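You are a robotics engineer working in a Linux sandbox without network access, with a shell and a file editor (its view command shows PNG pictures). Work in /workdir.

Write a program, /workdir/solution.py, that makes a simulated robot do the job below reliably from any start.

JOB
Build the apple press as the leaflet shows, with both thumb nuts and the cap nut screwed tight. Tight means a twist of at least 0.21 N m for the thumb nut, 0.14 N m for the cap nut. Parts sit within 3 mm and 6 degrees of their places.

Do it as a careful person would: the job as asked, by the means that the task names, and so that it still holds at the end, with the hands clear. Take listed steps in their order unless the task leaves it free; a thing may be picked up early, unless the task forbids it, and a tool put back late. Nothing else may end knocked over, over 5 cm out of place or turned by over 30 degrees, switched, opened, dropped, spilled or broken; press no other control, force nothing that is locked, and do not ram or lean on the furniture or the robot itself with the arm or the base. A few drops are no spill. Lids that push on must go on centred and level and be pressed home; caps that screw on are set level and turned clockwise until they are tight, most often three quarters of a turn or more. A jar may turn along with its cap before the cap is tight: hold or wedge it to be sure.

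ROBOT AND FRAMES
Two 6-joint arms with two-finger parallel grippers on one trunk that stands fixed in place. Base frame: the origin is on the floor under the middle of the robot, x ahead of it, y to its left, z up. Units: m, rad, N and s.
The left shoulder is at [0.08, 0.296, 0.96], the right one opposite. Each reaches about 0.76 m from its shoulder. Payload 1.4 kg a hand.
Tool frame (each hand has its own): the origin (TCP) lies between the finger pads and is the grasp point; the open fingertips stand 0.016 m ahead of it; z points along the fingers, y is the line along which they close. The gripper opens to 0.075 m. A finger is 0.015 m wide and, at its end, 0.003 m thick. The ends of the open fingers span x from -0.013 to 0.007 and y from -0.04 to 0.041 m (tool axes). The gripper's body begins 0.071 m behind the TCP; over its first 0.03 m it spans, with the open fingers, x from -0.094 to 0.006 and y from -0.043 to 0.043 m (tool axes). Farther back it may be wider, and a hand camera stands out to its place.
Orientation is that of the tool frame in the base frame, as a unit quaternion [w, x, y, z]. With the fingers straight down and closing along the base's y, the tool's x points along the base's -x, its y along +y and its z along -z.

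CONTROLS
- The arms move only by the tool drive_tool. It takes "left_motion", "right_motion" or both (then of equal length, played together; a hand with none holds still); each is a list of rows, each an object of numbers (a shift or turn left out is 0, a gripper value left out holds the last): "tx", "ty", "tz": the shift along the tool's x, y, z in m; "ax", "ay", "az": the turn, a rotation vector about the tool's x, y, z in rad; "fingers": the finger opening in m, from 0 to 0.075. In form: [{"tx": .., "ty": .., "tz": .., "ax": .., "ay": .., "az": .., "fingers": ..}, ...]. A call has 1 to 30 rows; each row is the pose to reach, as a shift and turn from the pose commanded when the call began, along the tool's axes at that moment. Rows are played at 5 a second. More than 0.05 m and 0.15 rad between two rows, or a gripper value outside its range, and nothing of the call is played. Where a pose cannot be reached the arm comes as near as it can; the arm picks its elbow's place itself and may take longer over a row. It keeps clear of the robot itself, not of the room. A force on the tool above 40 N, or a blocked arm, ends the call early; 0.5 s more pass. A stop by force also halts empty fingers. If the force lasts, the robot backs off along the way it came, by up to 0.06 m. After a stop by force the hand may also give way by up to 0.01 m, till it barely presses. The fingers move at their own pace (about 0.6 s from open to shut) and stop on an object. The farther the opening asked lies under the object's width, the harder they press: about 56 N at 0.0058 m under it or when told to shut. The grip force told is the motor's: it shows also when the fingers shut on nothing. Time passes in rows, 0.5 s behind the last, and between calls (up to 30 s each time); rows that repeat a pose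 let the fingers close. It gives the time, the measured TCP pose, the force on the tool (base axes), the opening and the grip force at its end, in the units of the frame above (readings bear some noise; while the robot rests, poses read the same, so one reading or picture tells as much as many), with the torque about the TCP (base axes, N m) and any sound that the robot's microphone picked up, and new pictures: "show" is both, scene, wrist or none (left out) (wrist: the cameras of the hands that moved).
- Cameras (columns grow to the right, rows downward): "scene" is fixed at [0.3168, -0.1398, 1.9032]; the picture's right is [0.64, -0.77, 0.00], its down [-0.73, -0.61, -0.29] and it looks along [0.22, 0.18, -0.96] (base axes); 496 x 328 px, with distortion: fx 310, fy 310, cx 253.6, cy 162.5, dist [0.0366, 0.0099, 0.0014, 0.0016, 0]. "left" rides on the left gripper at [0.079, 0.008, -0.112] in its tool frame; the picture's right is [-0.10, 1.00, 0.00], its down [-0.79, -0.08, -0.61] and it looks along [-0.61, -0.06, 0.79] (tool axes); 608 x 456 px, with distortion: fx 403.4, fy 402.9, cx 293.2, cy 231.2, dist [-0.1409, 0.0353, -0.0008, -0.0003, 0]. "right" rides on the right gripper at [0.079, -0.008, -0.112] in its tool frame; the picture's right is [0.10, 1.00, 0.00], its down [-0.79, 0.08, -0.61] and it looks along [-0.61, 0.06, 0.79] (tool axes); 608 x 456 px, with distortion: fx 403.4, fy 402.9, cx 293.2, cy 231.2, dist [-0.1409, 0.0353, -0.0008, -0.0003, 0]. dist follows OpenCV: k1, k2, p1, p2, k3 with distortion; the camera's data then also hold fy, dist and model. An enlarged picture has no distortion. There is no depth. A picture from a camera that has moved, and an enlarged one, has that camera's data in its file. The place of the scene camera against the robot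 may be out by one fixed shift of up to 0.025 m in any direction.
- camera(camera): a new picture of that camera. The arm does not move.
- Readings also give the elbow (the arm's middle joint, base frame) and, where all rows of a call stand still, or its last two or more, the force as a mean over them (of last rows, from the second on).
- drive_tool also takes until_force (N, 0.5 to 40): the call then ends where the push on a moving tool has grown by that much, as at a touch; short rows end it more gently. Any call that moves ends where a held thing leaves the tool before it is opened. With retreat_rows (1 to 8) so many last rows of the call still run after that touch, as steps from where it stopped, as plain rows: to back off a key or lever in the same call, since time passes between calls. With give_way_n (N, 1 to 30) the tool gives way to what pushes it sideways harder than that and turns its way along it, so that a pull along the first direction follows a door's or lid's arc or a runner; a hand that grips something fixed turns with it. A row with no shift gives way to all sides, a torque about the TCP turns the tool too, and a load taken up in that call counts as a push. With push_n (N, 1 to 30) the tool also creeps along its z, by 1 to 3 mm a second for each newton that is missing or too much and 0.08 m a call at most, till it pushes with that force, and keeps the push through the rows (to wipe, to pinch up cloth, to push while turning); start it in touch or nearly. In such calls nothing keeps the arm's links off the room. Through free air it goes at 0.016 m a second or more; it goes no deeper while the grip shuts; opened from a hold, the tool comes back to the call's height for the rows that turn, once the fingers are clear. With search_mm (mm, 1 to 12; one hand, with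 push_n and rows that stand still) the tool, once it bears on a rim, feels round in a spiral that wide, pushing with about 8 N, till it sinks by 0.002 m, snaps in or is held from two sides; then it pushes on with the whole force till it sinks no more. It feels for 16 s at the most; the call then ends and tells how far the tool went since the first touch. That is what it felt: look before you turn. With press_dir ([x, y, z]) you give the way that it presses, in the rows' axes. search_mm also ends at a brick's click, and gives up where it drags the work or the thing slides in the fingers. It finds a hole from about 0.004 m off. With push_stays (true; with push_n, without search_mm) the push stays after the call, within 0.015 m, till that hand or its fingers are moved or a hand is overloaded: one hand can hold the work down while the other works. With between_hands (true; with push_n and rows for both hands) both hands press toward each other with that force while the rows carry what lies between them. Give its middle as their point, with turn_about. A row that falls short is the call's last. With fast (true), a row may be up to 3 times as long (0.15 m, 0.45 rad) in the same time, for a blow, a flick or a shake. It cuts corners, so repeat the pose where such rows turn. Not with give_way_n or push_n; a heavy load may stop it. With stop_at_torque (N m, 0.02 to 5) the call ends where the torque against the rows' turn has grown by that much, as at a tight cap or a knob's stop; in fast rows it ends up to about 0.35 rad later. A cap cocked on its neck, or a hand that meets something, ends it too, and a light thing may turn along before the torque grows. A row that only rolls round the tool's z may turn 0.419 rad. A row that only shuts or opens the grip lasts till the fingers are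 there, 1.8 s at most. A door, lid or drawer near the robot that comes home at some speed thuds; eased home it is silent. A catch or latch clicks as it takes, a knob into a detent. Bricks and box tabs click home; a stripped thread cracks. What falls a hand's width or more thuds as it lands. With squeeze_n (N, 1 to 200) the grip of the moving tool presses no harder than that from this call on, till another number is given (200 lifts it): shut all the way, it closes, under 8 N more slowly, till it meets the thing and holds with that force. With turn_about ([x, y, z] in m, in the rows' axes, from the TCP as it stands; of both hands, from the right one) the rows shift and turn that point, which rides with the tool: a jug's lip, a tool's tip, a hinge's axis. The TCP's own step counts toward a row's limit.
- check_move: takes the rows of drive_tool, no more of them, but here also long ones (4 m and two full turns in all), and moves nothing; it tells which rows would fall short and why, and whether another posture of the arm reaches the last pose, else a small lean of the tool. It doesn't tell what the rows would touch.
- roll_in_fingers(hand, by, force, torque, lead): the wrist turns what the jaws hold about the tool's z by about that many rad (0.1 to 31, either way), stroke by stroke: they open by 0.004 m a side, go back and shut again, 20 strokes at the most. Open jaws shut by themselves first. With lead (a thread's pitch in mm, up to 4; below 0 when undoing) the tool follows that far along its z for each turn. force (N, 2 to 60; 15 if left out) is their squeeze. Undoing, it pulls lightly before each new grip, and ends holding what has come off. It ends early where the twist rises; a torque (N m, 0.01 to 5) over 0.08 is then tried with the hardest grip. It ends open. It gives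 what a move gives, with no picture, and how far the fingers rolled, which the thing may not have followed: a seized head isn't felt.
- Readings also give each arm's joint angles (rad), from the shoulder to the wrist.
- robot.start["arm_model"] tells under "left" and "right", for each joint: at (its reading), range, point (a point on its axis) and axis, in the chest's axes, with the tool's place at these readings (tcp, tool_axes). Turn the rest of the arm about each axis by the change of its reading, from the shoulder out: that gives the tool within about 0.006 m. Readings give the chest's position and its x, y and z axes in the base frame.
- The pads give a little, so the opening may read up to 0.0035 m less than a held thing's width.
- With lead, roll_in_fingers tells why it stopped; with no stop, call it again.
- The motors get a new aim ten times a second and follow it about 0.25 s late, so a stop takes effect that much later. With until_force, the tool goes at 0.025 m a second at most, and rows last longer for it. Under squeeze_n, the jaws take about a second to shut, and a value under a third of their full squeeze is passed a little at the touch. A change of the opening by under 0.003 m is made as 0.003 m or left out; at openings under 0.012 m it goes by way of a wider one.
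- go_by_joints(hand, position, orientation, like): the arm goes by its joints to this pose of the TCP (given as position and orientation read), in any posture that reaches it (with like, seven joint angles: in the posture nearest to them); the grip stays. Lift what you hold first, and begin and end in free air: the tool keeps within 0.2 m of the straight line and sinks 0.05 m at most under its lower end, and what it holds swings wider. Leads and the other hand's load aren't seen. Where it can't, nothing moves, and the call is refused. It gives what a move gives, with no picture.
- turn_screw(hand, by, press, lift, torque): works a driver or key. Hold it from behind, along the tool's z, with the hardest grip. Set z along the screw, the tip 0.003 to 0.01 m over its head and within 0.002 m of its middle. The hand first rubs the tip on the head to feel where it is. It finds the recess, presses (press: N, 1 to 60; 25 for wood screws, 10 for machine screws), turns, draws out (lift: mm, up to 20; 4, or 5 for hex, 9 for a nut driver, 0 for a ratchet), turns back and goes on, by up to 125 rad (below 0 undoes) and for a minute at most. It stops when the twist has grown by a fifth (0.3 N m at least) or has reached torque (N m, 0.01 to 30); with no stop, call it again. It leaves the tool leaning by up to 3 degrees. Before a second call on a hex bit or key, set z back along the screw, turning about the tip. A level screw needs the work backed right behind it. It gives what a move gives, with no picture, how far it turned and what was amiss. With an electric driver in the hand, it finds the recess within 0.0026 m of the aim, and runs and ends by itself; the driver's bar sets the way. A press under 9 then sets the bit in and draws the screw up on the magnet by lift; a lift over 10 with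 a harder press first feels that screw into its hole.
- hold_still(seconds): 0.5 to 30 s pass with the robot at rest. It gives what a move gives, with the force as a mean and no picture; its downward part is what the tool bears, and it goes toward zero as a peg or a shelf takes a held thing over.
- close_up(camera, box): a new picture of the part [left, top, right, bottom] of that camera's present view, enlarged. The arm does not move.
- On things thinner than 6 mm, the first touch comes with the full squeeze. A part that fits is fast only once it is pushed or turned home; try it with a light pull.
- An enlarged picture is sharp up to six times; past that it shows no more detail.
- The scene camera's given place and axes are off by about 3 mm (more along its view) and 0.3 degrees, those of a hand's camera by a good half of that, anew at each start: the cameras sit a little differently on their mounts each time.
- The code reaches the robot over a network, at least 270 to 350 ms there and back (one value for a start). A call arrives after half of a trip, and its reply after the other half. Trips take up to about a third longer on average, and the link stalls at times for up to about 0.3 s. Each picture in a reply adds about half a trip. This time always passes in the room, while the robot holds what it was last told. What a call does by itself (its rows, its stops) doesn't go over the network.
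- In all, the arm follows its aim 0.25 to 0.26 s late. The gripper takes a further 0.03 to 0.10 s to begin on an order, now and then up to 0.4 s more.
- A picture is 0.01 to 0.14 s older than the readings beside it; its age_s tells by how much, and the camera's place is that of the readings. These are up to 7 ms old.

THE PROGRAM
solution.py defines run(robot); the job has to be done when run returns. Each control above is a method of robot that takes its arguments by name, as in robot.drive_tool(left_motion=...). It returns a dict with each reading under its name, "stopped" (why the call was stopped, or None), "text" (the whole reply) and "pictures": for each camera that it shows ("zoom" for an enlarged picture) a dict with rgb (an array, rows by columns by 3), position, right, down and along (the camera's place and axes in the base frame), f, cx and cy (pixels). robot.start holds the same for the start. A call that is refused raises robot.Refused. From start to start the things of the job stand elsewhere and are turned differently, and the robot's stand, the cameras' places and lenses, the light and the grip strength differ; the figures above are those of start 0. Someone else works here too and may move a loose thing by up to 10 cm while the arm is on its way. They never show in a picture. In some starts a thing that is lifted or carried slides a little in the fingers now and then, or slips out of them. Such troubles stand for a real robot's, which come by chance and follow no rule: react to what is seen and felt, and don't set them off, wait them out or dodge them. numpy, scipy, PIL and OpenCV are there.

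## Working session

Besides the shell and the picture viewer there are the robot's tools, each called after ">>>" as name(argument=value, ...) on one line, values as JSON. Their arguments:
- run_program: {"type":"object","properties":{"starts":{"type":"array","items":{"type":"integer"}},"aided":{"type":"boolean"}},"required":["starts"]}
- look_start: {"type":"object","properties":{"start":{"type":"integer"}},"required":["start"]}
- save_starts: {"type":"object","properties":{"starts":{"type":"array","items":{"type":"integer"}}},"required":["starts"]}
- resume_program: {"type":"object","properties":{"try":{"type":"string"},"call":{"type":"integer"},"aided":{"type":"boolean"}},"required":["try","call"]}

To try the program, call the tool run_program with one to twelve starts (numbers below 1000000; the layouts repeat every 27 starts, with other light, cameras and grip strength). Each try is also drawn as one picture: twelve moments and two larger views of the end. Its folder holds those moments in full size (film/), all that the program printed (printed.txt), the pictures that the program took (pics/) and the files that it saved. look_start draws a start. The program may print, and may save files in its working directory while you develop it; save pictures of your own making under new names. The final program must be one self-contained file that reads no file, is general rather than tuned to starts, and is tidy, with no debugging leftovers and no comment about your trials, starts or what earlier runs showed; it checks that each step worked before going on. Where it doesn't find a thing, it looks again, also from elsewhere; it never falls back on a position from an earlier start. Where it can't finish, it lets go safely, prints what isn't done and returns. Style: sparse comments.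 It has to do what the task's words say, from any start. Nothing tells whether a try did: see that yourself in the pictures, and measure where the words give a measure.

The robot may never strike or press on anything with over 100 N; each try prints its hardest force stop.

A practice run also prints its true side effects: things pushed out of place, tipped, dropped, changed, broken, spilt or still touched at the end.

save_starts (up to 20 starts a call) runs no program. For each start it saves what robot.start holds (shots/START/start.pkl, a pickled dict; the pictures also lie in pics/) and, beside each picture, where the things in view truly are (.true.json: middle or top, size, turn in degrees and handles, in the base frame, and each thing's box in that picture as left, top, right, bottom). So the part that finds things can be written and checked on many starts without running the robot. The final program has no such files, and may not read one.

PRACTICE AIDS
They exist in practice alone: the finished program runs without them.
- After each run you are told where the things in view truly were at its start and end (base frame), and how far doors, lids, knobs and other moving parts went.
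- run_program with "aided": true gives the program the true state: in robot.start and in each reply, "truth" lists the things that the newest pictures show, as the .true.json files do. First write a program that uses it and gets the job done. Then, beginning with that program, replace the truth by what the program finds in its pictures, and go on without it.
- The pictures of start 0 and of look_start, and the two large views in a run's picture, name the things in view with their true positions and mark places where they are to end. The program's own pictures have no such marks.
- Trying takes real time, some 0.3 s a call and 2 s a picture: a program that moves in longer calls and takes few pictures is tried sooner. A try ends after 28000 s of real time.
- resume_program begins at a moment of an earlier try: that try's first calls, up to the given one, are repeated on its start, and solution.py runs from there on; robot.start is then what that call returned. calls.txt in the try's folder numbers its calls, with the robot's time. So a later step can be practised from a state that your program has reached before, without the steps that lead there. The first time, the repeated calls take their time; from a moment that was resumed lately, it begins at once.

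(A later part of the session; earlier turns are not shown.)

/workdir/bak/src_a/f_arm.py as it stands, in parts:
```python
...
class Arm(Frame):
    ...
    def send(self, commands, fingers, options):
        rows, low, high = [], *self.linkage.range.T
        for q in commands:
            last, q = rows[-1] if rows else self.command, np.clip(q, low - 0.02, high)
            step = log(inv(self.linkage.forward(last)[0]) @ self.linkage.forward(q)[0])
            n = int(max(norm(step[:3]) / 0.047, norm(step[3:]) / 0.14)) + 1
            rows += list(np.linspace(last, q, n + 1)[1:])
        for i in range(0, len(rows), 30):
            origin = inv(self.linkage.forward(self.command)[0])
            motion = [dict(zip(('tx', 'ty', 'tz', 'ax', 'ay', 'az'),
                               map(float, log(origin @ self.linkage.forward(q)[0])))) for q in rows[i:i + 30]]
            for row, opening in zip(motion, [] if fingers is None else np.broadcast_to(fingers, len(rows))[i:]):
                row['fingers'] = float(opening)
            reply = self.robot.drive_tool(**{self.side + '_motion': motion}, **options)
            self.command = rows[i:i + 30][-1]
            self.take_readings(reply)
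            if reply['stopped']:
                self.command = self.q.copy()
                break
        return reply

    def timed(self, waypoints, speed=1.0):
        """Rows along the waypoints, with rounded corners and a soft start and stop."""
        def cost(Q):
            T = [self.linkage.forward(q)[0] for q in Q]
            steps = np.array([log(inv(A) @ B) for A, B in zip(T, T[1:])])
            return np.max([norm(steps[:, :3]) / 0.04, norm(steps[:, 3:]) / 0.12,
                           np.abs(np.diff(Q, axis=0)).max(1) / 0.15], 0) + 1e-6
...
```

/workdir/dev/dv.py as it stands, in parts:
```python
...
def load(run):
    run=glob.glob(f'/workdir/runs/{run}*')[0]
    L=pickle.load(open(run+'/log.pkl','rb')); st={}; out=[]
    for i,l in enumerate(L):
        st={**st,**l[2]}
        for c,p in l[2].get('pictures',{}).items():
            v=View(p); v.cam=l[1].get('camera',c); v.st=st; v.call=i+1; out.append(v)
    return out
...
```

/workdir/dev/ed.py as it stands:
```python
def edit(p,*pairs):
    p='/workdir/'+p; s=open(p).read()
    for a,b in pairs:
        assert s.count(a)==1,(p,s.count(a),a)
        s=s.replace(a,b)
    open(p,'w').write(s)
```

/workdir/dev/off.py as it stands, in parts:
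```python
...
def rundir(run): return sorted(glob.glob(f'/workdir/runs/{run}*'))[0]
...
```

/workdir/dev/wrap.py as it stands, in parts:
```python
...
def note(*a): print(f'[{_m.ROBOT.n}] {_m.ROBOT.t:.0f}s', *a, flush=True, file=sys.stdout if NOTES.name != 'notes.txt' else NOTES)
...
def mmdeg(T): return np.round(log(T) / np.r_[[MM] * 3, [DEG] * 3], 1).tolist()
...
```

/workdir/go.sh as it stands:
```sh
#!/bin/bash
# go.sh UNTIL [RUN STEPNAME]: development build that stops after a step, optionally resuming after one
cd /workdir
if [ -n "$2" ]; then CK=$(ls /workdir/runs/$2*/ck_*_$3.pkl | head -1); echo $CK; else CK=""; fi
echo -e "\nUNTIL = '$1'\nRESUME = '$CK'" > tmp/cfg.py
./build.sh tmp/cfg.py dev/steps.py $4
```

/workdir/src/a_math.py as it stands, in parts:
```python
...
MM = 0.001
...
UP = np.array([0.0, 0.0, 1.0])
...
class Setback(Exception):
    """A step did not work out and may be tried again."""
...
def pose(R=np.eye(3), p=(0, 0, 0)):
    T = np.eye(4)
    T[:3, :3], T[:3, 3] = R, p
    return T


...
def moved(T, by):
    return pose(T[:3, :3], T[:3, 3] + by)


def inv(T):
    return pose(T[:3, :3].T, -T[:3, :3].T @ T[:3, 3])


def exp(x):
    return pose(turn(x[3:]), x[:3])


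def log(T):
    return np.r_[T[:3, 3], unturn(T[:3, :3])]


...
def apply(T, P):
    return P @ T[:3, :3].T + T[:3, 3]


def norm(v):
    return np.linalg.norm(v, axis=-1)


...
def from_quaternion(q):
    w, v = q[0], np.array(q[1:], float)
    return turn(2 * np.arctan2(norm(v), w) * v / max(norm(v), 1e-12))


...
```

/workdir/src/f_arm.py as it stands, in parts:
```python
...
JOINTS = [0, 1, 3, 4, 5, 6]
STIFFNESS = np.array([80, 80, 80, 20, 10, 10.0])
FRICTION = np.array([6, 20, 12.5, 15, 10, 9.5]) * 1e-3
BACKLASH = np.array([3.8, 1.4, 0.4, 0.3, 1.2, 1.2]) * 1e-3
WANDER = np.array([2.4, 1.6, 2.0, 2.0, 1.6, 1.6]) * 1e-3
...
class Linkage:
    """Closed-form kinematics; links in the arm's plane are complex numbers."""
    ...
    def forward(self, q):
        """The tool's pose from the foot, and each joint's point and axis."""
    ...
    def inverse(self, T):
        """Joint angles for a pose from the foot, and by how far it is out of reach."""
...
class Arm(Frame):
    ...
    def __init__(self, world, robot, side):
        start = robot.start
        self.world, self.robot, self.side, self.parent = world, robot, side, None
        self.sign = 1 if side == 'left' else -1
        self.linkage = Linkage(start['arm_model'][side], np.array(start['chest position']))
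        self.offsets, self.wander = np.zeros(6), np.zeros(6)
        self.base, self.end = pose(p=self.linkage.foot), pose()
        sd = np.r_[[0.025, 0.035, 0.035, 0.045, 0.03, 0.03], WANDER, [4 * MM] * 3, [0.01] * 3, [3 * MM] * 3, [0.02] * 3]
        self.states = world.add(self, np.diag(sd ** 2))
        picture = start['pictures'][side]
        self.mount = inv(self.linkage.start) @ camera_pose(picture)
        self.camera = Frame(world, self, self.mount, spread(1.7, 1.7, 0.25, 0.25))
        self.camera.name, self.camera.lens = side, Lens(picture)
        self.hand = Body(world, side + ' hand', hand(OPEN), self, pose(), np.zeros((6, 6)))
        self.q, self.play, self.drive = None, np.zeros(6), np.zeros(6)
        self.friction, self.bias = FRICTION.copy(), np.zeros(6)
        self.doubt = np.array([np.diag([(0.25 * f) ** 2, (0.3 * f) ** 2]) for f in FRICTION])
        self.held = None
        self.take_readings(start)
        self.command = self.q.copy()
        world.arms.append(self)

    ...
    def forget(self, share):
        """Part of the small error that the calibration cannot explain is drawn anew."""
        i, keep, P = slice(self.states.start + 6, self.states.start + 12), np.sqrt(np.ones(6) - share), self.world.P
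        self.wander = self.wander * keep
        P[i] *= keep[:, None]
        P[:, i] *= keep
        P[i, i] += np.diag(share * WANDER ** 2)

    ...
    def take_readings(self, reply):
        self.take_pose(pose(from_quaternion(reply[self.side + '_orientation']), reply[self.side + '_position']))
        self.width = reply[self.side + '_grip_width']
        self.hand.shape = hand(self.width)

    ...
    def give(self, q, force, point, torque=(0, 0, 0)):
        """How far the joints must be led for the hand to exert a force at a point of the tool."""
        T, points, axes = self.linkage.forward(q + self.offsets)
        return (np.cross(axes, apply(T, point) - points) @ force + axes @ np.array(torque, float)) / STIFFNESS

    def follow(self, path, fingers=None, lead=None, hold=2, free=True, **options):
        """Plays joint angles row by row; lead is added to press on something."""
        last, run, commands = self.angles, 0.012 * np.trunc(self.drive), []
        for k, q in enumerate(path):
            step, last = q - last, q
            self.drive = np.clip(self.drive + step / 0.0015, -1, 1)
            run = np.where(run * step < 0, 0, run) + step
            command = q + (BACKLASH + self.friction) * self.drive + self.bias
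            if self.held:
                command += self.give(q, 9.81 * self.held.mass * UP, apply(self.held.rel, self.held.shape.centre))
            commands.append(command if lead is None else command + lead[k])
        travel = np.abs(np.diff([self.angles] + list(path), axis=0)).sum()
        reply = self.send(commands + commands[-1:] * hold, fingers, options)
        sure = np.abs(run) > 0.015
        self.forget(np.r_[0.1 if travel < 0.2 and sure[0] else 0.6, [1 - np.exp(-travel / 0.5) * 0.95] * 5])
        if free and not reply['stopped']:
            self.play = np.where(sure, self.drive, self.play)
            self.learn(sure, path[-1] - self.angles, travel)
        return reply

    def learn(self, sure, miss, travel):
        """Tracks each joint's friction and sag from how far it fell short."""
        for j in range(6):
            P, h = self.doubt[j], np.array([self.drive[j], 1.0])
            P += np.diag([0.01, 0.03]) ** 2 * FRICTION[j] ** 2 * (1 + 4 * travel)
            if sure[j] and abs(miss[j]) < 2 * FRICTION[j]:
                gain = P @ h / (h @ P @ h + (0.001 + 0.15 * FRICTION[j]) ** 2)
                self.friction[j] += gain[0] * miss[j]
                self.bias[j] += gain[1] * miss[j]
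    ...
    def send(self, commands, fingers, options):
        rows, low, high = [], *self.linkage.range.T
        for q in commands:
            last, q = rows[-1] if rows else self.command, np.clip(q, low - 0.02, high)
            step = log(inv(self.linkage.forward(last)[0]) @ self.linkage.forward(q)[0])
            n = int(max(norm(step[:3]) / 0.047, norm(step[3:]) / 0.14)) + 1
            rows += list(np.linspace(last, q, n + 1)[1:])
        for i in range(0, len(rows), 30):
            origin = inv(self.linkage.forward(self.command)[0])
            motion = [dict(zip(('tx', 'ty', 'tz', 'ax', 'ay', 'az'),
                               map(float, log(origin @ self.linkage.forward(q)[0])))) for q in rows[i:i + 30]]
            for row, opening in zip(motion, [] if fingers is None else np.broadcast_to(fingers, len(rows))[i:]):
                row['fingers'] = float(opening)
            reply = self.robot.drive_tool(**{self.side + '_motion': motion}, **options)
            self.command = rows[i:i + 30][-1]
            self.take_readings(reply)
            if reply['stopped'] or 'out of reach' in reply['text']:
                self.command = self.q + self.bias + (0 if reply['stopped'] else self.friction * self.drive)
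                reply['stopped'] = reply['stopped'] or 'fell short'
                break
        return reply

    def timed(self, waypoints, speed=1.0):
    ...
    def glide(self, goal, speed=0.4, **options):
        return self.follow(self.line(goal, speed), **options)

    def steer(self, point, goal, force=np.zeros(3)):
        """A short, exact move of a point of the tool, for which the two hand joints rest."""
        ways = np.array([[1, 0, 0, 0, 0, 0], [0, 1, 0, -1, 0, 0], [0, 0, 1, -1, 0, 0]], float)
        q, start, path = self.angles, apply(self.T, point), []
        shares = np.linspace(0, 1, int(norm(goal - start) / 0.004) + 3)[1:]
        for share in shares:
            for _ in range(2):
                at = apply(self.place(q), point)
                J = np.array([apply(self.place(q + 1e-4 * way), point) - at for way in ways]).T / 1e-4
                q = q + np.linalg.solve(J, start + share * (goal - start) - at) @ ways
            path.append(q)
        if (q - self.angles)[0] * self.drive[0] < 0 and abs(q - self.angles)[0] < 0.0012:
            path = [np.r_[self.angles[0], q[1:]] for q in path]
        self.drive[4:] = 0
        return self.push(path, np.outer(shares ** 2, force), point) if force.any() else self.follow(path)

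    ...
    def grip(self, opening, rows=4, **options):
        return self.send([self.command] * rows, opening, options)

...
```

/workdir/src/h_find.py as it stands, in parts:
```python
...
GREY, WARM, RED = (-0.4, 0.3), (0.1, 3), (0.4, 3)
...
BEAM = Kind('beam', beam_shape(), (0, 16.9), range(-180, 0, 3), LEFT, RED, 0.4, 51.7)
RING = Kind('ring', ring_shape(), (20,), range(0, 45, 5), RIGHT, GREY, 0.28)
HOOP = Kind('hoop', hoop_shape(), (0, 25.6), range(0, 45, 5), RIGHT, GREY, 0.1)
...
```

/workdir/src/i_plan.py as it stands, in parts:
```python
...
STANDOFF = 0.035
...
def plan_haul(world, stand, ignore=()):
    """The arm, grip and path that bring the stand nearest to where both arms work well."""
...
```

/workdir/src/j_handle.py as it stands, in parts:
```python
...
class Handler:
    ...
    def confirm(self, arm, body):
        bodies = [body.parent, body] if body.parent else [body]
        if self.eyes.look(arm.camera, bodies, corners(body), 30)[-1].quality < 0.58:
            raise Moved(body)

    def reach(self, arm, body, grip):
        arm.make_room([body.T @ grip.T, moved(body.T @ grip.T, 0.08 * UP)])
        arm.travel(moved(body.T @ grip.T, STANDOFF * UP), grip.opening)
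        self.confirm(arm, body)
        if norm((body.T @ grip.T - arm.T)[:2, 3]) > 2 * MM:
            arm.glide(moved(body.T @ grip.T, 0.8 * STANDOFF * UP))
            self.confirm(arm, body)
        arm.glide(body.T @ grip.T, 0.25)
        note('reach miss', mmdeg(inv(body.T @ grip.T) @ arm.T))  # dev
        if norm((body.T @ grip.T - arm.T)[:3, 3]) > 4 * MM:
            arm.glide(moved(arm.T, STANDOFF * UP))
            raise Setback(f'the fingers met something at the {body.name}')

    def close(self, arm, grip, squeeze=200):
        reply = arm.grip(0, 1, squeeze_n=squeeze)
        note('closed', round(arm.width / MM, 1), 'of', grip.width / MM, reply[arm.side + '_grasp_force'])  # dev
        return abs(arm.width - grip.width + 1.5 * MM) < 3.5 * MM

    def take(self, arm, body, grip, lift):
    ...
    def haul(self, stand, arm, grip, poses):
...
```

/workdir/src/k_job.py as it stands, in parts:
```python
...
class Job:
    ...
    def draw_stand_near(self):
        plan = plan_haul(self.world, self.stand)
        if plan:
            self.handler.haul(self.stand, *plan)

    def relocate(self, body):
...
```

```bash
cd /workdir && python tmp/lag.py 3 018_start0 019_start0 021_start3 | grep -v ' $'; python tmp/lag.py 045 019_start0 021_start3 | grep -v ' $'; cat shots/0/pics/000_scene.true.json | head -c 1500
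```

```text
018_start0 l 3 + -0.9:14(118) -0.7:18(742) -0.6:8(821) -0.5:29(84)
018_start0 l 3 - -1.1:-17(710) -0.7:-11(111) -0.7:-9(644) -0.5:-5(138) -0.4:-12(141) -0.2:-11(94)
018_start0 r 3 + -0.9:8(84)* -0.6:19(455) -0.2:11(13) -0.2:9(176)
018_start0 r 3 - -1.0:-22(654) -0.9:-10(596) -0.9:-15(71) -0.9:-2(36) -0.5:-15(120) -0.5:-19(51)
019_start0 l 3 + -1.2:27(126) -1.1:16(32)* -0.4:16(959) -0.3:19(101)*
019_start0 l 3 - -1.2:-24(333)* -0.5:-11(180) -0.3:-2(81) -0.3:2(96)
019_start0 r 3 + -0.9:21(71) -0.9:-7(83)*
019_start0 r 3 - -1.2:-21(1201) -0.9:-28(20)* -0.9:-37(509)* -0.9:-19(596) -0.9:-25(82) -0.9:-21(45) -0.2:-8(37)
021_start3 l 3 + -0.7:14(113) -0.6:9(532) -0.2:11(239) -0.0:16(128)
021_start3 l 3 - -0.9:-21(311) -0.7:-16(529) -0.6:-16(84) -0.6:-15(497) -0.6:-15(23) -0.5:-22(338)
021_start3 r 3 + -1.1:11(91) -0.7:-2(548) -0.3:0(132)
021_start3 r 3 - -1.1:-21(64) -1.0:-22(696) -1.0:-15(69) -1.0:-17(320) -0.7:-7(381) -0.3:-12(194)
019_start0 l 0 + 0.0:8(313) 0.0:9(83) 0.0:8(428)*
019_start0 l 0 - 0.0:-8(1028)
019_start0 l 4 + 0.3:17(1254)
019_start0 l 4 - -0.3:-13(559) -0.1:-12(29)* -0.0:-8(312)
019_start0 l 5 + 0.0:15(2612)
019_start0 l 5 - -0.0:-11(1128) 0.0:-8(16)* 0.0:-7(619)
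019_start0 r 0 + 0.0:3(945)
019_start0 r 0 - 0.0:-5(522) 0.0:1(416)* 0.0:-6(781)
019_start0 r 4 - -0.0:-12(100) -0.0:-11(13)
019_start0 r 5 - 0.0:-8(163) 0.0:-10(14)
021_start3 l 0 + 0.0:8(315) 0.0:6(65) 0.0:4(835)
021_start3 l 0 - 0.0:-4(30) 0.0:-3(391) 0.0:-3(44) 0.0:-11(353)
021_start3 l 4 + -0.0:11(75) 0.1:16(196)
021_start3 l 4 - -0.0:-10(105)
021_start3 l 5 + 0.0:13(469) 0.0:12(781) 0.0:10(817)
021_start3 l 5 - -0.0:-15(1595) 0.0:-14(147) 0.0:-12(22)
021_start3 r 0 + 0.0:5(40) 0.0:5(572)
021_start3 r 0 - 0.0:-2(920) 0.0:-5(75) 0.0:-6(104) 0.0:-6(62)
021_start3 r 4 + -0.1:8(12) -0.0:8(98) 0.1:15(367)
021_start3 r 4 - 0.0:-10(114)
021_start3 r 5 + 0.0:11(491) 0.0:12(1608)
021_start3 r 5 - -0.0:-7(830) -0.0:-9(402) 0.0:-15(774)
{"time_s": 0.0, "things": [{"name": "press stand", "centre": [0.566, 0.017, 0.846], "size": [0.228, 0.2, 0.212], "yaw": -90.0, "tilt": 0, "foot_top_z": [0.74, 0.952], "box": [236, 142, 296, 206]}, {"name": "socket ring", "centre": [0.656, -0.206, 0.75], "size": [0.135, 0.135, 0.02], "yaw": -86.0, "tilt": 0, "foot_top_z": [0.74, 0.76], "box": [305, 179, 344, 217]}, {"name": "oak stave", "centre": [0.45, 0.342, 0.805], "size": [0.014, 0.035, 0.11], "yaw": -102.0, "tilt": 0, "foot_top_z": [0.75, 0.86], "box": [173, 138, 185, 150]}, {"name": "oak stave", "centre": [0.518, 0.328, 0.805], "size": [0.014, 0.035, 0.11], "yaw": -102.0, "tilt": 0, "foot_top_z": [0.75, 0.86], "box": [188, 125, 200, 142]}, {"name": "oak stave", "centre": [0.44, 0.293, 0.805], "size": [0.014, 0.035, 0.11], "yaw": -102.0, "tilt": 0, "foot_top_z": [0.75, 0.86], "box": [180, 146, 193, 161]}, {"name": "oak stave", "centre": [0.508, 0.279, 0.805], "size": [0.014, 0.035, 0.11], "yaw": -102.0, "tilt": 0, "foot_top_z": [0.75, 0.86], "box": [195, 135, 207, 151]}, {"name": "oak stave",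 "centre": [0.498, 0.23, 0.805], "size": [0.014, 0.035, 0.11], "yaw": -102.0, "tilt": 0, "foot_top_z": [0.75, 0.86], "box": [203, 146, 215, 160]}, {"name": "oak stave", "centre": [0.43, 0.244, 0.805], "size": [0.014, 0.035, 0.11], "yaw": -102.0, "tilt": 0, "foot_top_z": [0.75, 0.86], "box": [187, 156, 201, 171]}, {"name": "oak stave", "centre": [0.42, 0.195, 0.805], "size": [0.014, 0.035, 0.11], "yaw": -102.0, "tilt": 0, "foot_top_z":
```

```bash
cd /workdir && cat > tmp/chk.py <<'EOF'
exec(open('/workdir/dev/off.py').read())
L, M = pickle.load(open(rundir('021_start0') + '/log.pkl', 'rb'))
st = L[0][2]; lk = Linkage(st['arm_model']['right'], np.array(st['chest position']))
prev = [m for m in M if m['side'] == 'right' and m['n'] < 41][-1]
r = L[41][2]; Q = pose(from_quaternion(r['right_orientation']), np.array(r['right_position']) - lk.foot)
for m in M:
    if m['side'] == 'right' and m['n'] > 41:
        C = Q @ inv(lk.forward(prev['cmd'])[0]) @ lk.forward(m['cmd'])[0]
        print(m['n'], m['drive'].round(1), ((lk.inverse(C)[0] - m['q']) * 1e3).round(1), ((m['cmd'] - m['q']) * 1e3).round(1))
print(L[41][2]['text'])
EOF
python tmp/chk.py
```

```text
46 [-1.  1. -1. -1. -1. -1.] [ -3.5  27.1 -21.7 -18.  -10.8  -9.8] [-13.  -17.1  48.  -41.9  -9.3 -24.6]
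48 [-1. -1.  1. -1. -1. -1.] [ -3.7 -27.4  -7.3  -5.1  -9.   -7.9] [-13.  -65.2  48.4 -21.6  -8.  -22.6]
50 [-1.  -0.5  1.  -1.  -0.  -1. ] [ -2.8   2.    4.2 -21.1   0.2  -9.5] [-12.5 -35.1  59.5 -37.7   1.  -24.5]
51 [-0.9 -1.  -1.   1.   0.  -0.9] [ -1.6 -31.5 -21.9  15.   -2.5  -3.8] [-10.3 -74.1  43.   -6.   -1.8 -17.9]
time_s: 84.0
left_position: [0.4172, 0.0079, 0.8036]
left_orientation: [0.302, 0.023, 0.951, -0.061]
left_contact_force: [2.2, -0.4, 0.3]
left_mean force: [24.76, -3.95, -0.01]
left_wrist_torque: [0.48, 0.18, 0.14]
left_grip_width: 0.027
left_grasp_force: 55.9
left_joint angles: [0.738, 0.576, 0.0, 1.895, 0.105, 1.862, 0.602]
left_elbow: [0.1811, 0.1901, 1.1811]
right_position: [0.394, -0.2701, 0.9908]
right_orientation: [0.091, -0.043, 0.995, 0.004]
right_contact_force: [-0.1, -0.1, 0.2]
right_mean force: [5.59, 0.02, 1.51]
right_wrist_torque: [-0.05, 0.0, 0.0]
right_grip_width: 0.075
right_grasp_force: 0.1
right_joint angles: [0.089, 0.244, 0.0, 1.491, 1.225, 1.571, 0.002]
right_elbow: [0.144, -0.2918, 1.2157]
left joints allow a turn about the tool's z of: [2.793, -1.396]
chest position: [0.0, 0.0, 0.9602]
chest axes: [[1.0, 0.0, -0.0002], [0.0, 1.0, 0.0001], [0.0002, -0.0001, 1.0]]
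stops so far: 1
stopped in row 19 (left hand): the arm was blocked; the commanded pose is now the measured one
```

```bash
cd /workdir && mkdir -p bak/c1 && cp src/* bak/c1/ && cat > tmp/e.py <<'EOF'
exec(open('/workdir/dev/ed.py').read())
edit('src/f_arm.py',
('''STIFFNESS = np.array([80, 80, 80, 20, 10, 10.0])
FRICTION = np.array([6, 20, 12.5, 15, 10, 9.5]) * 1e-3
''', '''STIFFNESS = np.array([80, 80, 80, 10, 10, 10.0])
FRICTION = np.array([5.5, 5, 7, 7, 9.5, 10]) * 1e-3
'''),
('''        self.friction, self.bias = FRICTION.copy(), np.zeros(6)
        self.doubt = np.array([np.diag([(0.25 * f) ** 2, (0.3 * f) ** 2]) for f in FRICTION])
''', '''        self.friction, self.bias, self.run = np.ones(6), np.array([0, -0.1, -0.05, 0, 0, 0]), np.zeros(6)
        self.doubt = np.tile(np.diag([0.2, 0.2]) ** 2, (6, 1, 1))
'''),
('''    def follow(self, path, fingers=None, lead=None, hold=2, free=True, **options):
        """Plays joint angles row by row; lead is added to press on something."""
        last, run, commands = self.angles, 0.012 * np.trunc(self.drive), []
        for k, q in enumerate(path):
            step, last = q - last, q
            self.drive = np.clip(self.drive + step / 0.0015, -1, 1)
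            run = np.where(run * step < 0, 0, run) + step
            command = q + (BACKLASH + self.friction) * self.drive + self.bias
            if self.held:
                command += self.give(q, 9.81 * self.held.mass * UP, apply(self.held.rel, self.held.shape.centre))
            commands.append(command if lead is None else command + lead[k])
        travel = np.abs(np.diff([self.angles] + list(path), axis=0)).sum()
        reply = self.send(commands + commands[-1:] * hold, fingers, options)
        sure = np.abs(run) > 0.015
        self.forget(np.r_[0.1 if travel < 0.2 and sure[0] else 0.6, [1 - np.exp(-travel / 0.5) * 0.95] * 5])
        if free and not reply['stopped']:
            self.play = np.where(sure, self.drive, self.play)
            self.learn(sure, path[-1] - self.angles, travel)
        return reply

    def learn(self, sure, miss, travel):
        """Tracks each joint's friction and sag from how far it fell short."""
        for j in range(6):
            P, h = self.doubt[j], np.array([self.drive[j], 1.0])
            P += np.diag([0.01, 0.03]) ** 2 * FRICTION[j] ** 2 * (1 + 4 * travel)
            if sure[j] and abs(miss[j]) < 2 * FRICTION[j]:
                gain = P @ h / (h @ P @ h + (0.001 + 0.15 * FRICTION[j]) ** 2)
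''', '''    def drag(self, q, load):
        """The lead that overcomes each joint's friction, which grows with its load."""
        T, points, axes = self.linkage.forward(q + self.offsets)
        centres = [(points[1] + points[2]) / 2, (points[2] + points[3]) / 2, points[4], apply(T, np.array([-0.03, 0, -0.08]))]
        masses = np.array([[1.4, 1, 0.8, 0.8]] * 2 + [[0, 1, 0.8, 0.8], [0, 0, 0.8, 0.8]] + [[0, 0, 0, 0.8]] * 2)
        weight = 9.81 * np.cross(axes, masses @ centres - masses.sum(1)[:, None] * points)[:, 2]
        return FRICTION + 0.145 * np.abs(weight / STIFFNESS + load)

    def follow(self, path, fingers=None, lead=None, hold=2, free=True, **options):
        """Plays joint angles row by row; lead is added to press on something."""
        steps, commands = np.diff([self.angles] + list(path), axis=0), []
        for k, (q, step) in enumerate(zip(path, steps)):
            self.drive = np.clip(self.drive + step / 0.0015, -1, 1)
            self.run = np.where(self.run * self.drive < 0, 0, self.run) + step
            load = np.zeros(6) if lead is None else lead[k].copy()
            if self.held:
                load += self.give(q, 9.81 * self.held.mass * UP, apply(self.held.rel, self.held.shape.centre))
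            drag = self.drag(q, load)
            commands.append(q + load + BACKLASH * self.drive + drag * (self.friction * self.drive + self.bias))
        reply = self.send(commands + commands[-1:] * hold, fingers, options)
        travel, sure = np.abs(steps).sum(), (self.run * self.drive > 0.012) & (np.abs(self.drive) == 1)
        self.forget(np.r_[0.1 if travel < 0.2 and sure[0] else 0.6, [1 - np.exp(-travel / 0.5) * 0.95] * 5])
        if free and not reply['stopped']:
            self.play = np.where(sure, self.drive, self.play)
            self.learn(sure & (np.abs(steps.sum(0)) > 0.004), (path[-1] - self.angles) / drag, travel, np.abs(steps[-3:]).max())
        return reply

    def learn(self, sure, miss, travel, pace):
        """Tracks each joint's friction and sag from how far it fell short; slow moves tell the most."""
        for j in range(6):
            P, h = self.doubt[j], np.array([self.drive[j], 1.0])
            P += np.eye(2) * 0.03 ** 2 * (1 + 2 * travel)
            if sure[j] and abs(miss[j]) < 1.2:
                gain = P @ h / (h @ P @ h + (0.05 + 2.5 * pace) ** 2)
'''),
('''            if reply['stopped'] or 'out of reach' in reply['text']:
                self.command = self.q + self.bias + (0 if reply['stopped'] else self.friction * self.drive)
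                reply['stopped'] = reply['stopped'] or 'fell short'
                break
        return reply
''', '''            if reply['stopped']:
                for arm in self.world.arms:
                    arm.take_readings(reply)
                    arm.command, arm.drive = arm.q.copy(), np.zeros(6)
            elif 'out of reach' in reply['text']:
                self.command = self.q + self.drag(self.q, 0) * (self.friction * self.drive + self.bias)
                reply['stopped'] = 'fell short'
            if reply['stopped']:
                break
        return reply
'''))
edit('src/h_find.py', ("RIGHT, GREY, 0.28)", "RIGHT, GREY, 0.18)"))
edit('src/j_handle.py',
('''        if norm((body.T @ grip.T - arm.T)[:2, 3]) > 2 * MM:
            arm.glide(moved(body.T @ grip.T, 0.8 * STANDOFF * UP))
            self.confirm(arm, body)
        arm.glide(body.T @ grip.T, 0.25)
        note('reach miss', mmdeg(inv(body.T @ grip.T) @ arm.T))  # dev
        if norm((body.T @ grip.T - arm.T)[:3, 3]) > 4 * MM:
            arm.glide(moved(arm.T, STANDOFF * UP))
            raise Setback(f'the fingers met something at the {body.name}')
''', '''        if norm((body.T @ grip.T - arm.T)[:2, 3]) > 2 * MM:
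            arm.glide(moved(body.T @ grip.T, 0.7 * STANDOFF * UP), 0.25)
            self.confirm(arm, body)
        goal = body.T @ grip.T
        arm.glide(moved(goal, 0.004 * UP), 0.25)
        for _ in range(3):
            arm.steer(np.zeros(3), goal[:3, 3])
            note('reach miss', ((arm.T - goal)[:3, 3] / MM).round(1), mmdeg(inv(goal) @ arm.T)[3:])  # dev
            if norm((goal - arm.T)[:3, 3]) < 2 * MM:
                return
        if norm((goal - arm.T)[:3, 3]) > 4 * MM:
            arm.glide(moved(arm.T, STANDOFF * UP))
            raise Setback(f'the fingers met something at the {body.name}')
'''))
edit('src/k_job.py', ('''        plan = plan_haul(self.world, self.stand)
        if plan:
            self.handler.haul(self.stand, *plan)
''', '''        for _ in range(2):
            plan = plan_haul(self.world, self.stand)
            if plan:
                self.handler.haul(self.stand, *plan)
                note('stand at', mmdeg(self.stand.T), 'wanted', mmdeg(plan[2][-1]))  # dev
'''))
EOF
python tmp/e.py && ./go.sh stave8
```

```text
(no output)
```

>>> run_program(starts=[0,3], aided=true)

```text
start 0: the program crashed; ended at 170 s after 83 calls; force stops 0; side effects: none; picture: runs/022_start0/film.png
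truly, at the start (base frame, m): press stand middle [0.566, 0.017, 0.846], turned -90.0 degrees; socket ring middle [0.656, -0.206, 0.75], turned -86.0 degrees; oak stave middle [0.45, 0.342, 0.805], turned -102.0 degrees; oak stave middle [0.518, 0.328, 0.805], turned -102.0 degrees; oak stave middle [0.44, 0.293, 0.805], turned -102.0 degrees; oak stave middle [0.508, 0.279, 0.805], turned -102.0 degrees; oak stave middle [0.498, 0.23, 0.805], turned -102.0 degrees; oak stave middle [0.43, 0.244, 0.805], turned -102.0 degrees; oak stave middle [0.42, 0.195, 0.805], turned -102.0 degrees; oak stave middle [0.488, 0.181, 0.805], turned -102.0 degrees; basket hoop middle [0.729, -0.4, 0.753], turned -85.0 degrees; pressing plate middle [0.449, -0.183, 0.774], turned -94.0 degrees; press beam middle [0.665, 0.283, 0.808], turned -116.0 degrees; hand wheel middle [0.438, -0.387, 0.747], turned -75.0 degrees; thumb nut middle [0.431, -0.091, 0.748], turned -86.0 degrees; thumb nut middle [0.533, -0.271, 0.748], turned -58.0 degrees
truly, at the end (base frame, m): press stand middle [0.491, 0.026, 0.846], turned -92.0 degrees; socket ring middle [0.504, 0.026, 0.79], turned -47.0 degrees; oak stave middle [0.45, 0.342, 0.805], turned -102.0 degrees; oak stave middle [0.518, 0.328, 0.805], turned -102.0 degrees; oak stave middle [0.44, 0.293, 0.805], turned -102.0 degrees; oak stave middle [0.508, 0.279, 0.805], turned -102.0 degrees; oak stave middle [0.498, 0.23, 0.805], turned -102.0 degrees; oak stave middle [0.43, 0.244, 0.805], turned -102.0 degrees; oak stave middle [0.42, 0.195, 0.805], turned -102.0 degrees; oak stave middle [0.488, 0.181, 0.805], turned -102.0 degrees; basket hoop middle [0.729, -0.4, 0.753], turned -85.0 degrees; pressing plate middle [0.449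, -0.183, 0.774], turned -94.0 degrees; press beam middle [0.665, 0.283, 0.808], turned -116.0 degrees; hand wheel middle [0.438, -0.387, 0.747], turned -75.0 degrees; thumb nut middle [0.431, -0.091, 0.748], turned -86.0 degrees; thumb nut middle [0.533, -0.271, 0.748], turned -58.0 degrees
[0] 0s STEP look
[34] 63s STEP stand
[48] 95s STEP ring
[74] 147s STEP stave1
Traceback (most recent call last):
  File "solution.py", line 1872, in run
    _run(_m.ROBOT)
    ~~~~^^^^^^^^^^
  File "solution.py", line 1804, in run
    job.attempt(step)
    ~~~~~~~~~~~^^^^^^
  File "solution.py", line 1751, in attempt
    return step()
  File "solution.py", line 1767, in fit_stave
    self.handler.fit(StaveTask(self.left, [stave for stave in staves if stave not in placed], stave_grips(), ring,
    ~~~~~~~~~~~~~~~~^^^^^^^^^^^^^^^^^^^^^^^^^^^^^^^^^^^^^^^^^^^^^^^^^^^^^^^^^^^^^^^^^^^^^^^^^^^^^^^^^^^^^^^^^^^^^^
  File "solution.py", line 1633, in fit
    self.take(task.arm, body, grip, task.lift)
    ~~~~~~~~~^^^^^^^^^^^^^^^^^^^^^^^^^^^^^^^^^
  File "solution.py", line 1547, in take
    self.reach(arm, body, grip)
    ~~~~~~~~~~^^^^^^^^^^^^^^^^^
  File "solution.py", line 1539, in reach
    raise Setback(f'the fingers met something at the {body.name}')
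sol.Setback: the fingers met something at the stave

start 3: the program crashed; ended at 211 s after 104 calls; force stops 0; side effects: ap stave1 is still touched; picture: runs/022_start3/film.png
truly, at the start (base frame, m): press stand middle [0.612, 0.012, 0.846], turned -94.0 degrees; socket ring middle [0.707, -0.209, 0.75], turned -93.0 degrees; oak stave middle [0.428, 0.347, 0.805], turned -91.0 degrees; oak stave middle [0.498, 0.346, 0.805], turned -91.0 degrees; oak stave middle [0.427, 0.297, 0.805], turned -91.0 degrees; oak stave middle [0.497, 0.296, 0.805], turned -91.0 degrees; oak stave middle [0.496, 0.246, 0.805], turned -91.0 degrees; oak stave middle [0.426, 0.247, 0.805], turned -91.0 degrees; oak stave middle [0.425, 0.197, 0.805], turned -91.0 degrees; oak stave middle [0.495, 0.196, 0.805], turned -91.0 degrees; basket hoop middle [0.715, -0.399, 0.753], turned -78.0 degrees; pressing plate middle [0.42, -0.14, 0.774], turned -97.0 degrees; press beam middle [0.612, 0.325, 0.808], turned -92.0 degrees; hand wheel middle [0.438, -0.34, 0.747], turned -70.0 degrees; thumb nut middle [0.568, -0.198, 0.748], turned -73.0 degrees; thumb nut middle [0.553, -0.286, 0.748], turned -76.0 degrees
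truly, at the end (base frame, m): press stand middle [0.495, 0.011, 0.846], turned -90.0 degrees; socket ring middle [0.506, 0.012, 0.79], turned -90.0 degrees; oak stave middle [0.428, 0.347, 0.805], turned -91.0 degrees; oak stave middle [0.498, 0.346, 0.835], turned -91.0 degrees; oak stave middle [0.427, 0.297, 0.805], turned -91.0 degrees; oak stave middle [0.497, 0.296, 0.805], turned -91.0 degrees; oak stave middle [0.496, 0.246, 0.805], turned -91.0 degrees; oak stave middle [0.426, 0.247, 0.805], turned -91.0 degrees; oak stave middle [0.425, 0.197, 0.805], turned -91.0 degrees; oak stave middle [0.547, -0.029, 0.835], turned -45.0 degrees; basket hoop middle [0.715, -0.399, 0.753], turned -78.0 degrees; pressing plate middle [0.42, -0.14, 0.774], turned -97.0 degrees; press beam middle [0.612, 0.325, 0.808], turned -92.0 degrees; hand wheel middle [0.438, -0.34, 0.747], turned -70.0 degrees; thumb nut middle [0.568, -0.198, 0.748], turned -73.0 degrees; thumb nut middle [0.553, -0.286, 0.748], turned -76.0 degrees
[0] 0s STEP look
[32] 60s STEP stand
[44] 90s STEP ring
[70] 139s STEP stave1
[96] 194s STEP stave2
Traceback (most recent call last):
  File "solution.py", line 1872, in run
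    _run(_m.ROBOT)
    ~~~~^^^^^^^^^^
  File "solution.py", line 1804, in run
    job.attempt(step)
    ~~~~~~~~~~~^^^^^^
  File "solution.py", line 1751, in attempt
    return step()
  File "solution.py", line 1767, in fit_stave
    self.handler.fit(StaveTask(self.left, [stave for stave in staves if stave not in placed], stave_grips(), ring,
    ~~~~~~~~~~~~~~~~^^^^^^^^^^^^^^^^^^^^^^^^^^^^^^^^^^^^^^^^^^^^^^^^^^^^^^^^^^^^^^^^^^^^^^^^^^^^^^^^^^^^^^^^^^^^^^
  File "solution.py", line 1634, in fit
    self.enter(task, body, seat)
    ~~~~~~~~~~^^^^^^^^^^^^^^^^^^
  File "solution.py", line 1592, in enter
    arm.travel(moved(self.aim(task, body, seat, height), 0.007 * aside))
    ~~~~~~~~~~^^^^^^^^^^^^^^^^^^^^^^^^^^^^^^^^^^^^^^^^^^^^^^^^^^^^^^^^^^
  File "solution.py", line 1059, in travel
    raise Setback('out of reach')
sol.Setback: out of reach
```

```bash
cd /workdir && cat > tmp/n.sh <<'EOF'
#!/bin/bash
# n.sh RUN FROM [TO]
awk -v a=$2 -v b=${3:-99999} '{n=substr($1,2,length($1)-2)+0; if (n>=a && n<=b) print}' /workdir/runs/$1*/notes.txt | grep -v 'proposal\|None stops so far' | sed 's/ [0-9.]*s$//; s/, / /g; s/  */ /g' | cut -c1-170
EOF
chmod +x tmp/n.sh; tmp/n.sh 022_start0 35; echo; tmp/n.sh 022_start3 33
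```

```text
[36] 73s see left f403 stand: n=380 q=0.75 s=2.2 ok [-2.8 -0.6 -0.9 0.1 0.1 0.1]
[38] 76s see left f403 stand: n=375 q=0.72 s=3.1 ok [2.9 -1.7 -0.4 0.0 -0.0 -0.3]
[40] 80s reach miss [-2.1 1. -3.2] [-0.2 0.2 0.2]
[41] 82s reach miss [-1.7 0.5 -1.5] [-0.3 0.3 0.3]
[42] 83s reach miss [-0.3 -0.7 0.8] [-0.3 0.3 0.4]
[43] 85s closed 27.0 of 27.0 56.4
[44] 90s drive_tool: stopped in row 19 (left hand): the arm was blocked; the commanded pose is now the measured one stops so far: 1|stopped in row 19 (left hand): the arm
[44] 90s hauled [3.8 -2.4 -0.8 -0.4 -0.7 -0.5] [4.6 -1.1 0.8]
[48] 95s see left f403 stand: n=335 q=0.75 s=0.9 ok [-3.3 4.2 0.7 0.1 -0.0 1.0]
[48] 95s stand at [494.6 25.3 740.0 0.0 0.0 -91.3] wanted [492.9 26.0 740.0 0.0 0.0 -92.2]
[48] 95s STEP ring
[48] 95s plan ring cost 1.9 pitch 32 width 20.8 [0. 0.057 0.019]
[50] 102s see right f554 ring: n=463 q=0.80 s=2.6 ok [-0.6 -0.8 0.7 0.0 -0.4 -0.2]
[52] 105s see right f549 ring: n=480 q=0.79 s=1.9 ok [0.8 0.4 1.2 0.0 -0.2 0.0]
[54] 110s reach miss [-0.1 -0.8 0.1] [0.0 -0.1 0.1]
[55] 111s closed 20.4 of 20.8 56.3
[58] 125s stand by -0.63 [np.float64(0.49) np.float64(0.48) np.float64(0.46) np.float64(0.43)]
[60] 129s see right f540 stand: n=152 q=0.78 s=2.8 ok [-1.4 2.8 2.3 0.1 0.2 -0.3]
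[60] 129s see right f540 ring: n=485 q=0.80 s=0.5 ok [0.2 0.2 -0.6 -0.1 0.0 0.1]
[61] 129s see left f1222 stand: n=305 q=0.67 s=2.7 ok [1.5 -0.4 3.9 0.2 0.0 0.0]
[61] 129s see left f1222 ring: n=411 q=0.79 s=2.4 ok [-0.2 -0.1 -0.1 0.1 0.3 -0.2]
[61] 129s error [0.3 0.4 42.4 -0.0 -0.1 0.8] sd [0.108 0.139 0.166 0.078 0.074 0.119]
[63] 133s see right f542 stand: n=183 q=0.76 s=3.0 ok [-1.5 -2.3 -0.8 -0.2 -0.1 0.3]
[63] 133s see right f542 ring: n=481 q=0.80 s=0.4 ok [0.2 -0.0 -0.1 0.0 -0.1 0.1]
[64] 133s see left f1233 stand: n=284 q=0.65 s=2.5 ok [-0.6 -0.1 0.1 -0.0 0.0 0.1]
[64] 133s see left f1233 ring: n=423 q=0.80 s=2.2 ok [-0.3 0.0 -0.1 0.1 0.2 -0.2]
[64] 133s error [-0.1 -5.6 32.8 0.2 0.2 -0.3] sd [0.099 0.113 0.145 0.069 0.067 0.109]
[65] 137s crept to 24.4 0.0 [2.1 0.6 26.8 0.2 -0.2 0.4] [0.6 0.5 2.3]
[66] 137s see right f542 stand: n=179 q=0.78 s=0.8 ok [0.3 -0.0 -0.3 -0.0 -0.0 -0.0]
[66] 137s see right f542 ring: n=481 q=0.79 s=0.9 ok [0.1 -0.0 -0.1 -0.0 -0.0 0.0]
[67] 137s see left f1221 stand: n=271 q=0.65 s=1.6 ok [-0.4 0.0 0.1 -0.0 0.0 0.1]
[67] 137s see left f1221 ring: n=435 q=0.81 s=1.8 ok [-0.2 -0.0 -0.2 0.1 0.1 -0.1]
[67] 137s error [2.5 1.3 26.9 0.2 -0.1 0.4] sd [0.086 0.092 0.137 0.057 0.053 0.084]
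[68] 140s crept to 16.4 1.5 [-1.0 1.4 11.7 0.2 0.1 0.4] [2.2 2.2 1.1]
[69] 142s lowered to 13.0 0.0 [-0.2 0.0 14.0 -0.2 -0.0 0.1] [-8.1 -6.3 -1.1]
[73] 147s see right f563 stand: n=369 q=0.73 s=1.6 ok [-1.1 -0.8 0.6 -0.0 0.0 0.1]
[73] 147s see right f563 ring: n=406 q=0.82 s=1.4 ok [0.4 -0.7 0.3 -0.2 -0.2 0.0]
[74] 147s see left f1225 stand: n=365 q=0.67 s=1.8 ok [-0.3 0.0 -0.2 -0.0 0.0 0.1]
[74] 147s see left f1225 ring: n=424 q=0.79 s=1.5 ok [0.2 -0.0 -0.3 0.0 0.1 -0.1]
[74] 147s error [0.5 -0.7 0.1 -0.2 -0.1 -0.1] sd [0.096 0.088 0.188 0.073 0.069 0.096]
[74] 147s STEP stave1
[74] 147s plan stave cost 3.3 pitch 32 width 34.8 [-0. 0. 0.093]
[76] 155s see left f661 rack: n=40 q=0.80 s=1.0 ok [1.5 -0.8 -0.2 -0.1 -0.1 -0.0]
[76] 155s see left f661 stave: n=160 q=0.76 s=1.1 ok [0.4 -0.3 -0.5 -0.2 -0.0 -0.0]
[78] 158s see left f620 rack: n=59 q=0.80 s=2.2 ok [-0.9 0.5 0.4 0.0 -0.1 0.1]
[78] 158s see left f620 stave: n=147 q=0.74 s=1.7 ok [0.9 0.2 0.7 0.0 -0.1 0.0]
[80] 163s reach miss [ -4. -3.8 -12.7] [-1.3 0.3 1.6]
[81] 165s reach miss [ 1.5 -4.1 -7.2] [-1.8 0.4 1.9]
[82] 167s reach miss [ 1.7 -4. 0.7] [-1.9 0.4 1.9]

[34] 70s see left f403 stand: n=355 q=0.74 s=1.5 ok [-1.4 0.5 0.9 0.2 0.1 0.1]
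[36] 72s see left f403 stand: n=346 q=0.73 s=1.6 ok [0.5 -0.7 -0.7 -0.0 0.1 -0.1]
[38] 77s reach miss [0.1 1.3 0.1] [-0.1 0.2 0.0]
[39] 78s closed 27.0 of 27.0 56.6
[40] 84s hauled [-2.1 -1.1 5.3 -0.4 -2.3 -0.1] [23.5 0.7 4.6]
[44] 90s see left f403 stand: n=355 q=0.72 s=0.9 ok [-2.0 4.9 -0.2 -0.1 -0.1 1.4]
[44] 90s stand at [506.3 11.4 740.0 -0.0 -0.0 -89.9] wanted [493.0 12.7 740.0 0.0 0.0 -91.3]
[44] 90s STEP ring
[44] 90s plan ring cost 2.4 pitch 40 width 20.8 [0. 0.057 0.019]
[46] 96s see right f563 ring: n=421 q=0.80 s=2.7 ok [-4.0 -1.8 -0.4 -0.4 -0.3 0.0]
[48] 98s see right f565 ring: n=489 q=0.78 s=1.3 ok [0.6 0.7 -0.2 -0.0 -0.1 0.1]
[50] 103s reach miss [ 0.3 -0.2 -0.7] [0.3 -0.3 -0.3]
[51] 105s closed 20.6 of 20.8 57.0
[54] 117s stand by -0.66 [np.float64(0.54) np.float64(0.5) np.float64(0.5) np.float64(0.43)]
[56] 121s see right f571 stand: n=113 q=0.74 s=2.0 ok [-2.3 1.6 2.0 0.1 0.3 -0.1]
[56] 121s see right f571 ring: n=470 q=0.80 s=1.0 ok [1.4 0.3 1.5 0.5 -0.2 -0.0]
[57] 121s see left f1219 stand: n=320 q=0.65 s=1.8 ok [-2.2 0.1 -1.6 -0.2 -0.0 0.2]
[57] 121s see left f1219 ring: n=385 q=0.79 s=3.8 ok [-1.0 -0.2 -0.1 0.3 0.1 -0.2]
[57] 121s error [-3.9 -6.1 40.3 0.3 -0.1 -0.1] sd [0.156 0.16 0.169 0.075 0.076 0.131]
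[59] 125s see right f569 stand: n=133 q=0.72 s=0.8 ok [0.1 0.1 0.3 0.0 0.0 -0.0]
[59] 125s see right f569 ring: n=469 q=0.80 s=0.6 ok [0.6 -0.1 -0.2 -0.0 -0.1 0.1]
[60] 125s see left f1221 stand: n=284 q=0.66 s=1.0 ok [-0.0 0.1 -0.0 -0.0 0.0 0.0]
[60] 125s see left f1221 ring: n=380 q=0.80 s=2.6 ok [-0.7 -0.0 0.3 0.1 0.1 -0.1]
[60] 125s error [-0.5 -3.1 32.4 0.2 -0.2 -0.0] sd [0.137 0.128 0.144 0.067 0.07 0.118]
[61] 128s crept to 24.4 0.0 [-0.6 0.8 24.8 0.2 -0.1 0.4] [1.2 -1.0 1.4]
[62] 128s see right f569 stand: n=149 q=0.72 s=2.1 ok [-0.2 -0.8 -0.5 -0.1 -0.1 0.0]
[62] 128s see right f569 ring: n=469 q=0.78 s=0.7 ok [0.1 -0.0 -0.1 -0.0 -0.0 0.0]
[63] 128s see left f1209 stand: n=275 q=0.64 s=1.0 ok [-0.1 0.1 -0.1 -0.0 0.0 0.0]
[63] 128s see left f1209 ring: n=368 q=0.80 s=2.0 ok [-0.3 0.0 -0.2 0.0 0.1 -0.0]
[63] 128s error [-1.2 0.4 24.4 0.2 -0.2 0.3] sd [0.119 0.109 0.132 0.055 0.056 0.091]
[64] 132s crept to 16.4 1.5 [-0.1 0.6 14.8 0.2 -0.4 0.4] [0.2 -1.6 2.8]
[65] 134s lowered to 13.0 0.0 [1.0 0.2 14.8 -0.2 -0.1 0.0] [-7.2 -6.4 -0.6]
[69] 139s see right f563 stand: n=378 q=0.71 s=1.4 ok [0.8 0.8 0.7 0.1 0.0 -0.1]
[69] 139s see right f563 ring: n=334 q=0.83 s=0.9 ok [0.2 0.5 -0.0 0.0 -0.0 0.4]
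[70] 139s see left f1200 stand: n=401 q=0.65 s=1.8 ok [-0.3 0.2 -0.0 -0.0 0.0 0.1]
[70] 139s see left f1200 ring: n=382 q=0.82 s=0.8 ok [-0.1 0.0 -0.0 -0.1 0.1 -0.1]
[70] 139s error [0.1 0.5 -0.0 -0.1 0.0 0.3] sd [0.133 0.109 0.199 0.071 0.075 0.111]
[70] 139s STEP stave1
[70] 139s plan stave cost 3.8 pitch 40 width 34.8 [0. 0. 0.093]
[72] 147s see left f787 stave: n=187 q=0.75 s=0.7 ok [1.3 -0.1 -0.3 -0.0 -0.2 -0.2]
[74] 150s see left f689 rack: n=29 q=0.70 s=1.4 ok [-1.0 1.1 -0.2 0.1 0.0 0.1]
[74] 150s see left f689 stave: n=162 q=0.69 s=2.5 ok [-0.9 0.2 -0.1 -0.2 -0.4 -0.1]
[76] 154s reach miss [-0.1 0.2 -1.7] [-0.5 0.1 0.2]
[77] 156s closed 34.2 of 34.8 57.3
[80] 171s stand by -0.68 [np.float64(1.45) np.float64(1.42) np.float64(1.36) np.float64(1.33)]
[82] 174s see left f551 stand: n=291 q=0.81 s=2.3 ok [-1.6 1.0 1.0 0.2 0.1 -0.0]
[82] 174s see left f551 stave: n=201 q=0.80 s=1.5 ok [0.1 -0.1 -0.6 0.1 1.6 1.3]
[83] 174s see right f827 stand: n=447 q=0.77 s=0.9 ok [-0.7 0.2 0.6 0.1 0.0 0.1]
[83] 174s see right f827 ring: n=319 q=0.86 s=1.2 ok [0.1 0.1 -0.2 0.0 0.1 -0.1]
[83] 174s see right f827 stave: n=119 q=0.81 s=3.0 ok [0.4 0.1 0.3 -0.2 -1.3 -1.2]
[83] 174s error [5.8 6.9 40.5 0.1 -0.4 0.3] sd [0.162 0.395 0.283 0.132 0.123 0.269]
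[85] 178s see left f553 stand: n=345 q=0.80 s=1.4 ok [0.3 0.4 0.7 0.1 -0.1 -0.0]
[85] 178s see left f553 stave: n=201 q=0.79 s=0.7 ok [-0.9 0.2 -0.1 0.1 0.7 -0.0]
[86] 178s see right f862 stand: n=409 q=0.78 s=0.9 ok [-0.0 0.2 0.2 0.0 0.0 0.0]
[86] 178s see right f862 ring: n=321 q=0.86 s=0.8 ok [0.1 0.0 -0.1 0.0 0.0 -0.0]
[86] 178s see right f862 stave: n=123 q=0.79 s=1.7 ok [1.4 -0.0 0.1 -0.1 -0.9 0.0]
[86] 178s error [5.6 2.6 33.0 0.3 -1.2 0.0] sd [0.141 0.348 0.274 0.118 0.115 0.236]
[87] 182s crept to 22.8 0.0 [2.4 0.3 23.8 0.4 -1.4 -0.1] [12.0 -5.9 1.0]
[88] 182s see left f553 stand: n=421 q=0.79 s=0.8 ok [-0.1 -0.0 0.2 -0.0 -0.0 -0.0]
[88] 182s see left f553 ring: n=35 q=0.71 s=2.2 ok [0.2 0.4 -0.2 0.0 -0.0 0.0]
[88] 182s see left f553 stave: n=206 q=0.78 s=0.5 ok [0.1 0.0 0.0 0.0 0.0 -0.0]
[89] 182s see right f907 stand: n=415 q=0.77 s=0.6 ok [-0.1 0.1 0.1 0.0 0.0 0.0]
[89] 182s see right f907 ring: n=327 q=0.86 s=0.7 ok [0.1 0.0 0.1 -0.0 0.0 0.0]
[89] 182s see right f907 stave: n=129 q=0.81 s=0.7 ok [-0.1 0.1 0.1 0.0 0.0 0.1]
[89] 182s error [2.3 -0.4 25.0 0.4 -1.4 -0.1] sd [0.104 0.131 0.19 0.094 0.086 0.173]
[90] 185s crept to 14.8 1.5 [-0.4 -0.9 15.5 0.3 -1.3 -0.2] [9.1 -4.5 1.7]
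[91] 188s lowered to 0.0 6 [-1.8 -0.6 -2.3 0.0 0.5 -0.1] [-9.9 5.5 3.4]
[95] 194s see left f822 stand: n=156 q=0.82 s=0.4 ok [-0.4 0.2 -0.1 -0.0 0.0 0.0]
[95] 194s see left f822 stave: n=267 q=0.79 s=1.9 ok [-0.2 -0.8 1.0 -0.1 -1.0 -0.2]
[96] 194s see right f1030 stand: n=406 q=0.74 s=1.1 ok [0.1 0.1 0.1 -0.0 -0.0 -0.0]
[96] 194s see right f1030 ring: n=331 q=0.86 s=0.9 ok [0.1 0.0 0.1 -0.0 0.0 -0.0]
[96] 194s see right f1030 stave: n=226 q=0.79 s=2.7 ok [0.3 -0.1 -0.7 0.1 0.9 0.2]
[96] 194s error [0.1 -0.7 0.1 0.1 -0.0 0.1] sd [0.153 0.276 0.245 0.124 0.106 0.212]
[96] 194s STEP stave2
[96] 194s plan stave cost 4.7 pitch 55 width 14.0 [0. 0. 0.087]
[98] 200s see left f741 stave: n=221 q=0.70 s=2.4 ok [-0.9 -4.0 -1.7 -0.0 0.5 0.0]
[100] 203s see left f657 stave: n=243 q=0.75 s=1.6 ok [0.1 -0.7 0.0 -0.2 -0.3 -0.1]
[102] 208s reach miss [ 0.2 0. -0.2] [-0.1 -0.1 0.3]
[103] 209s closed 13.0 of 14.0 56.9
```

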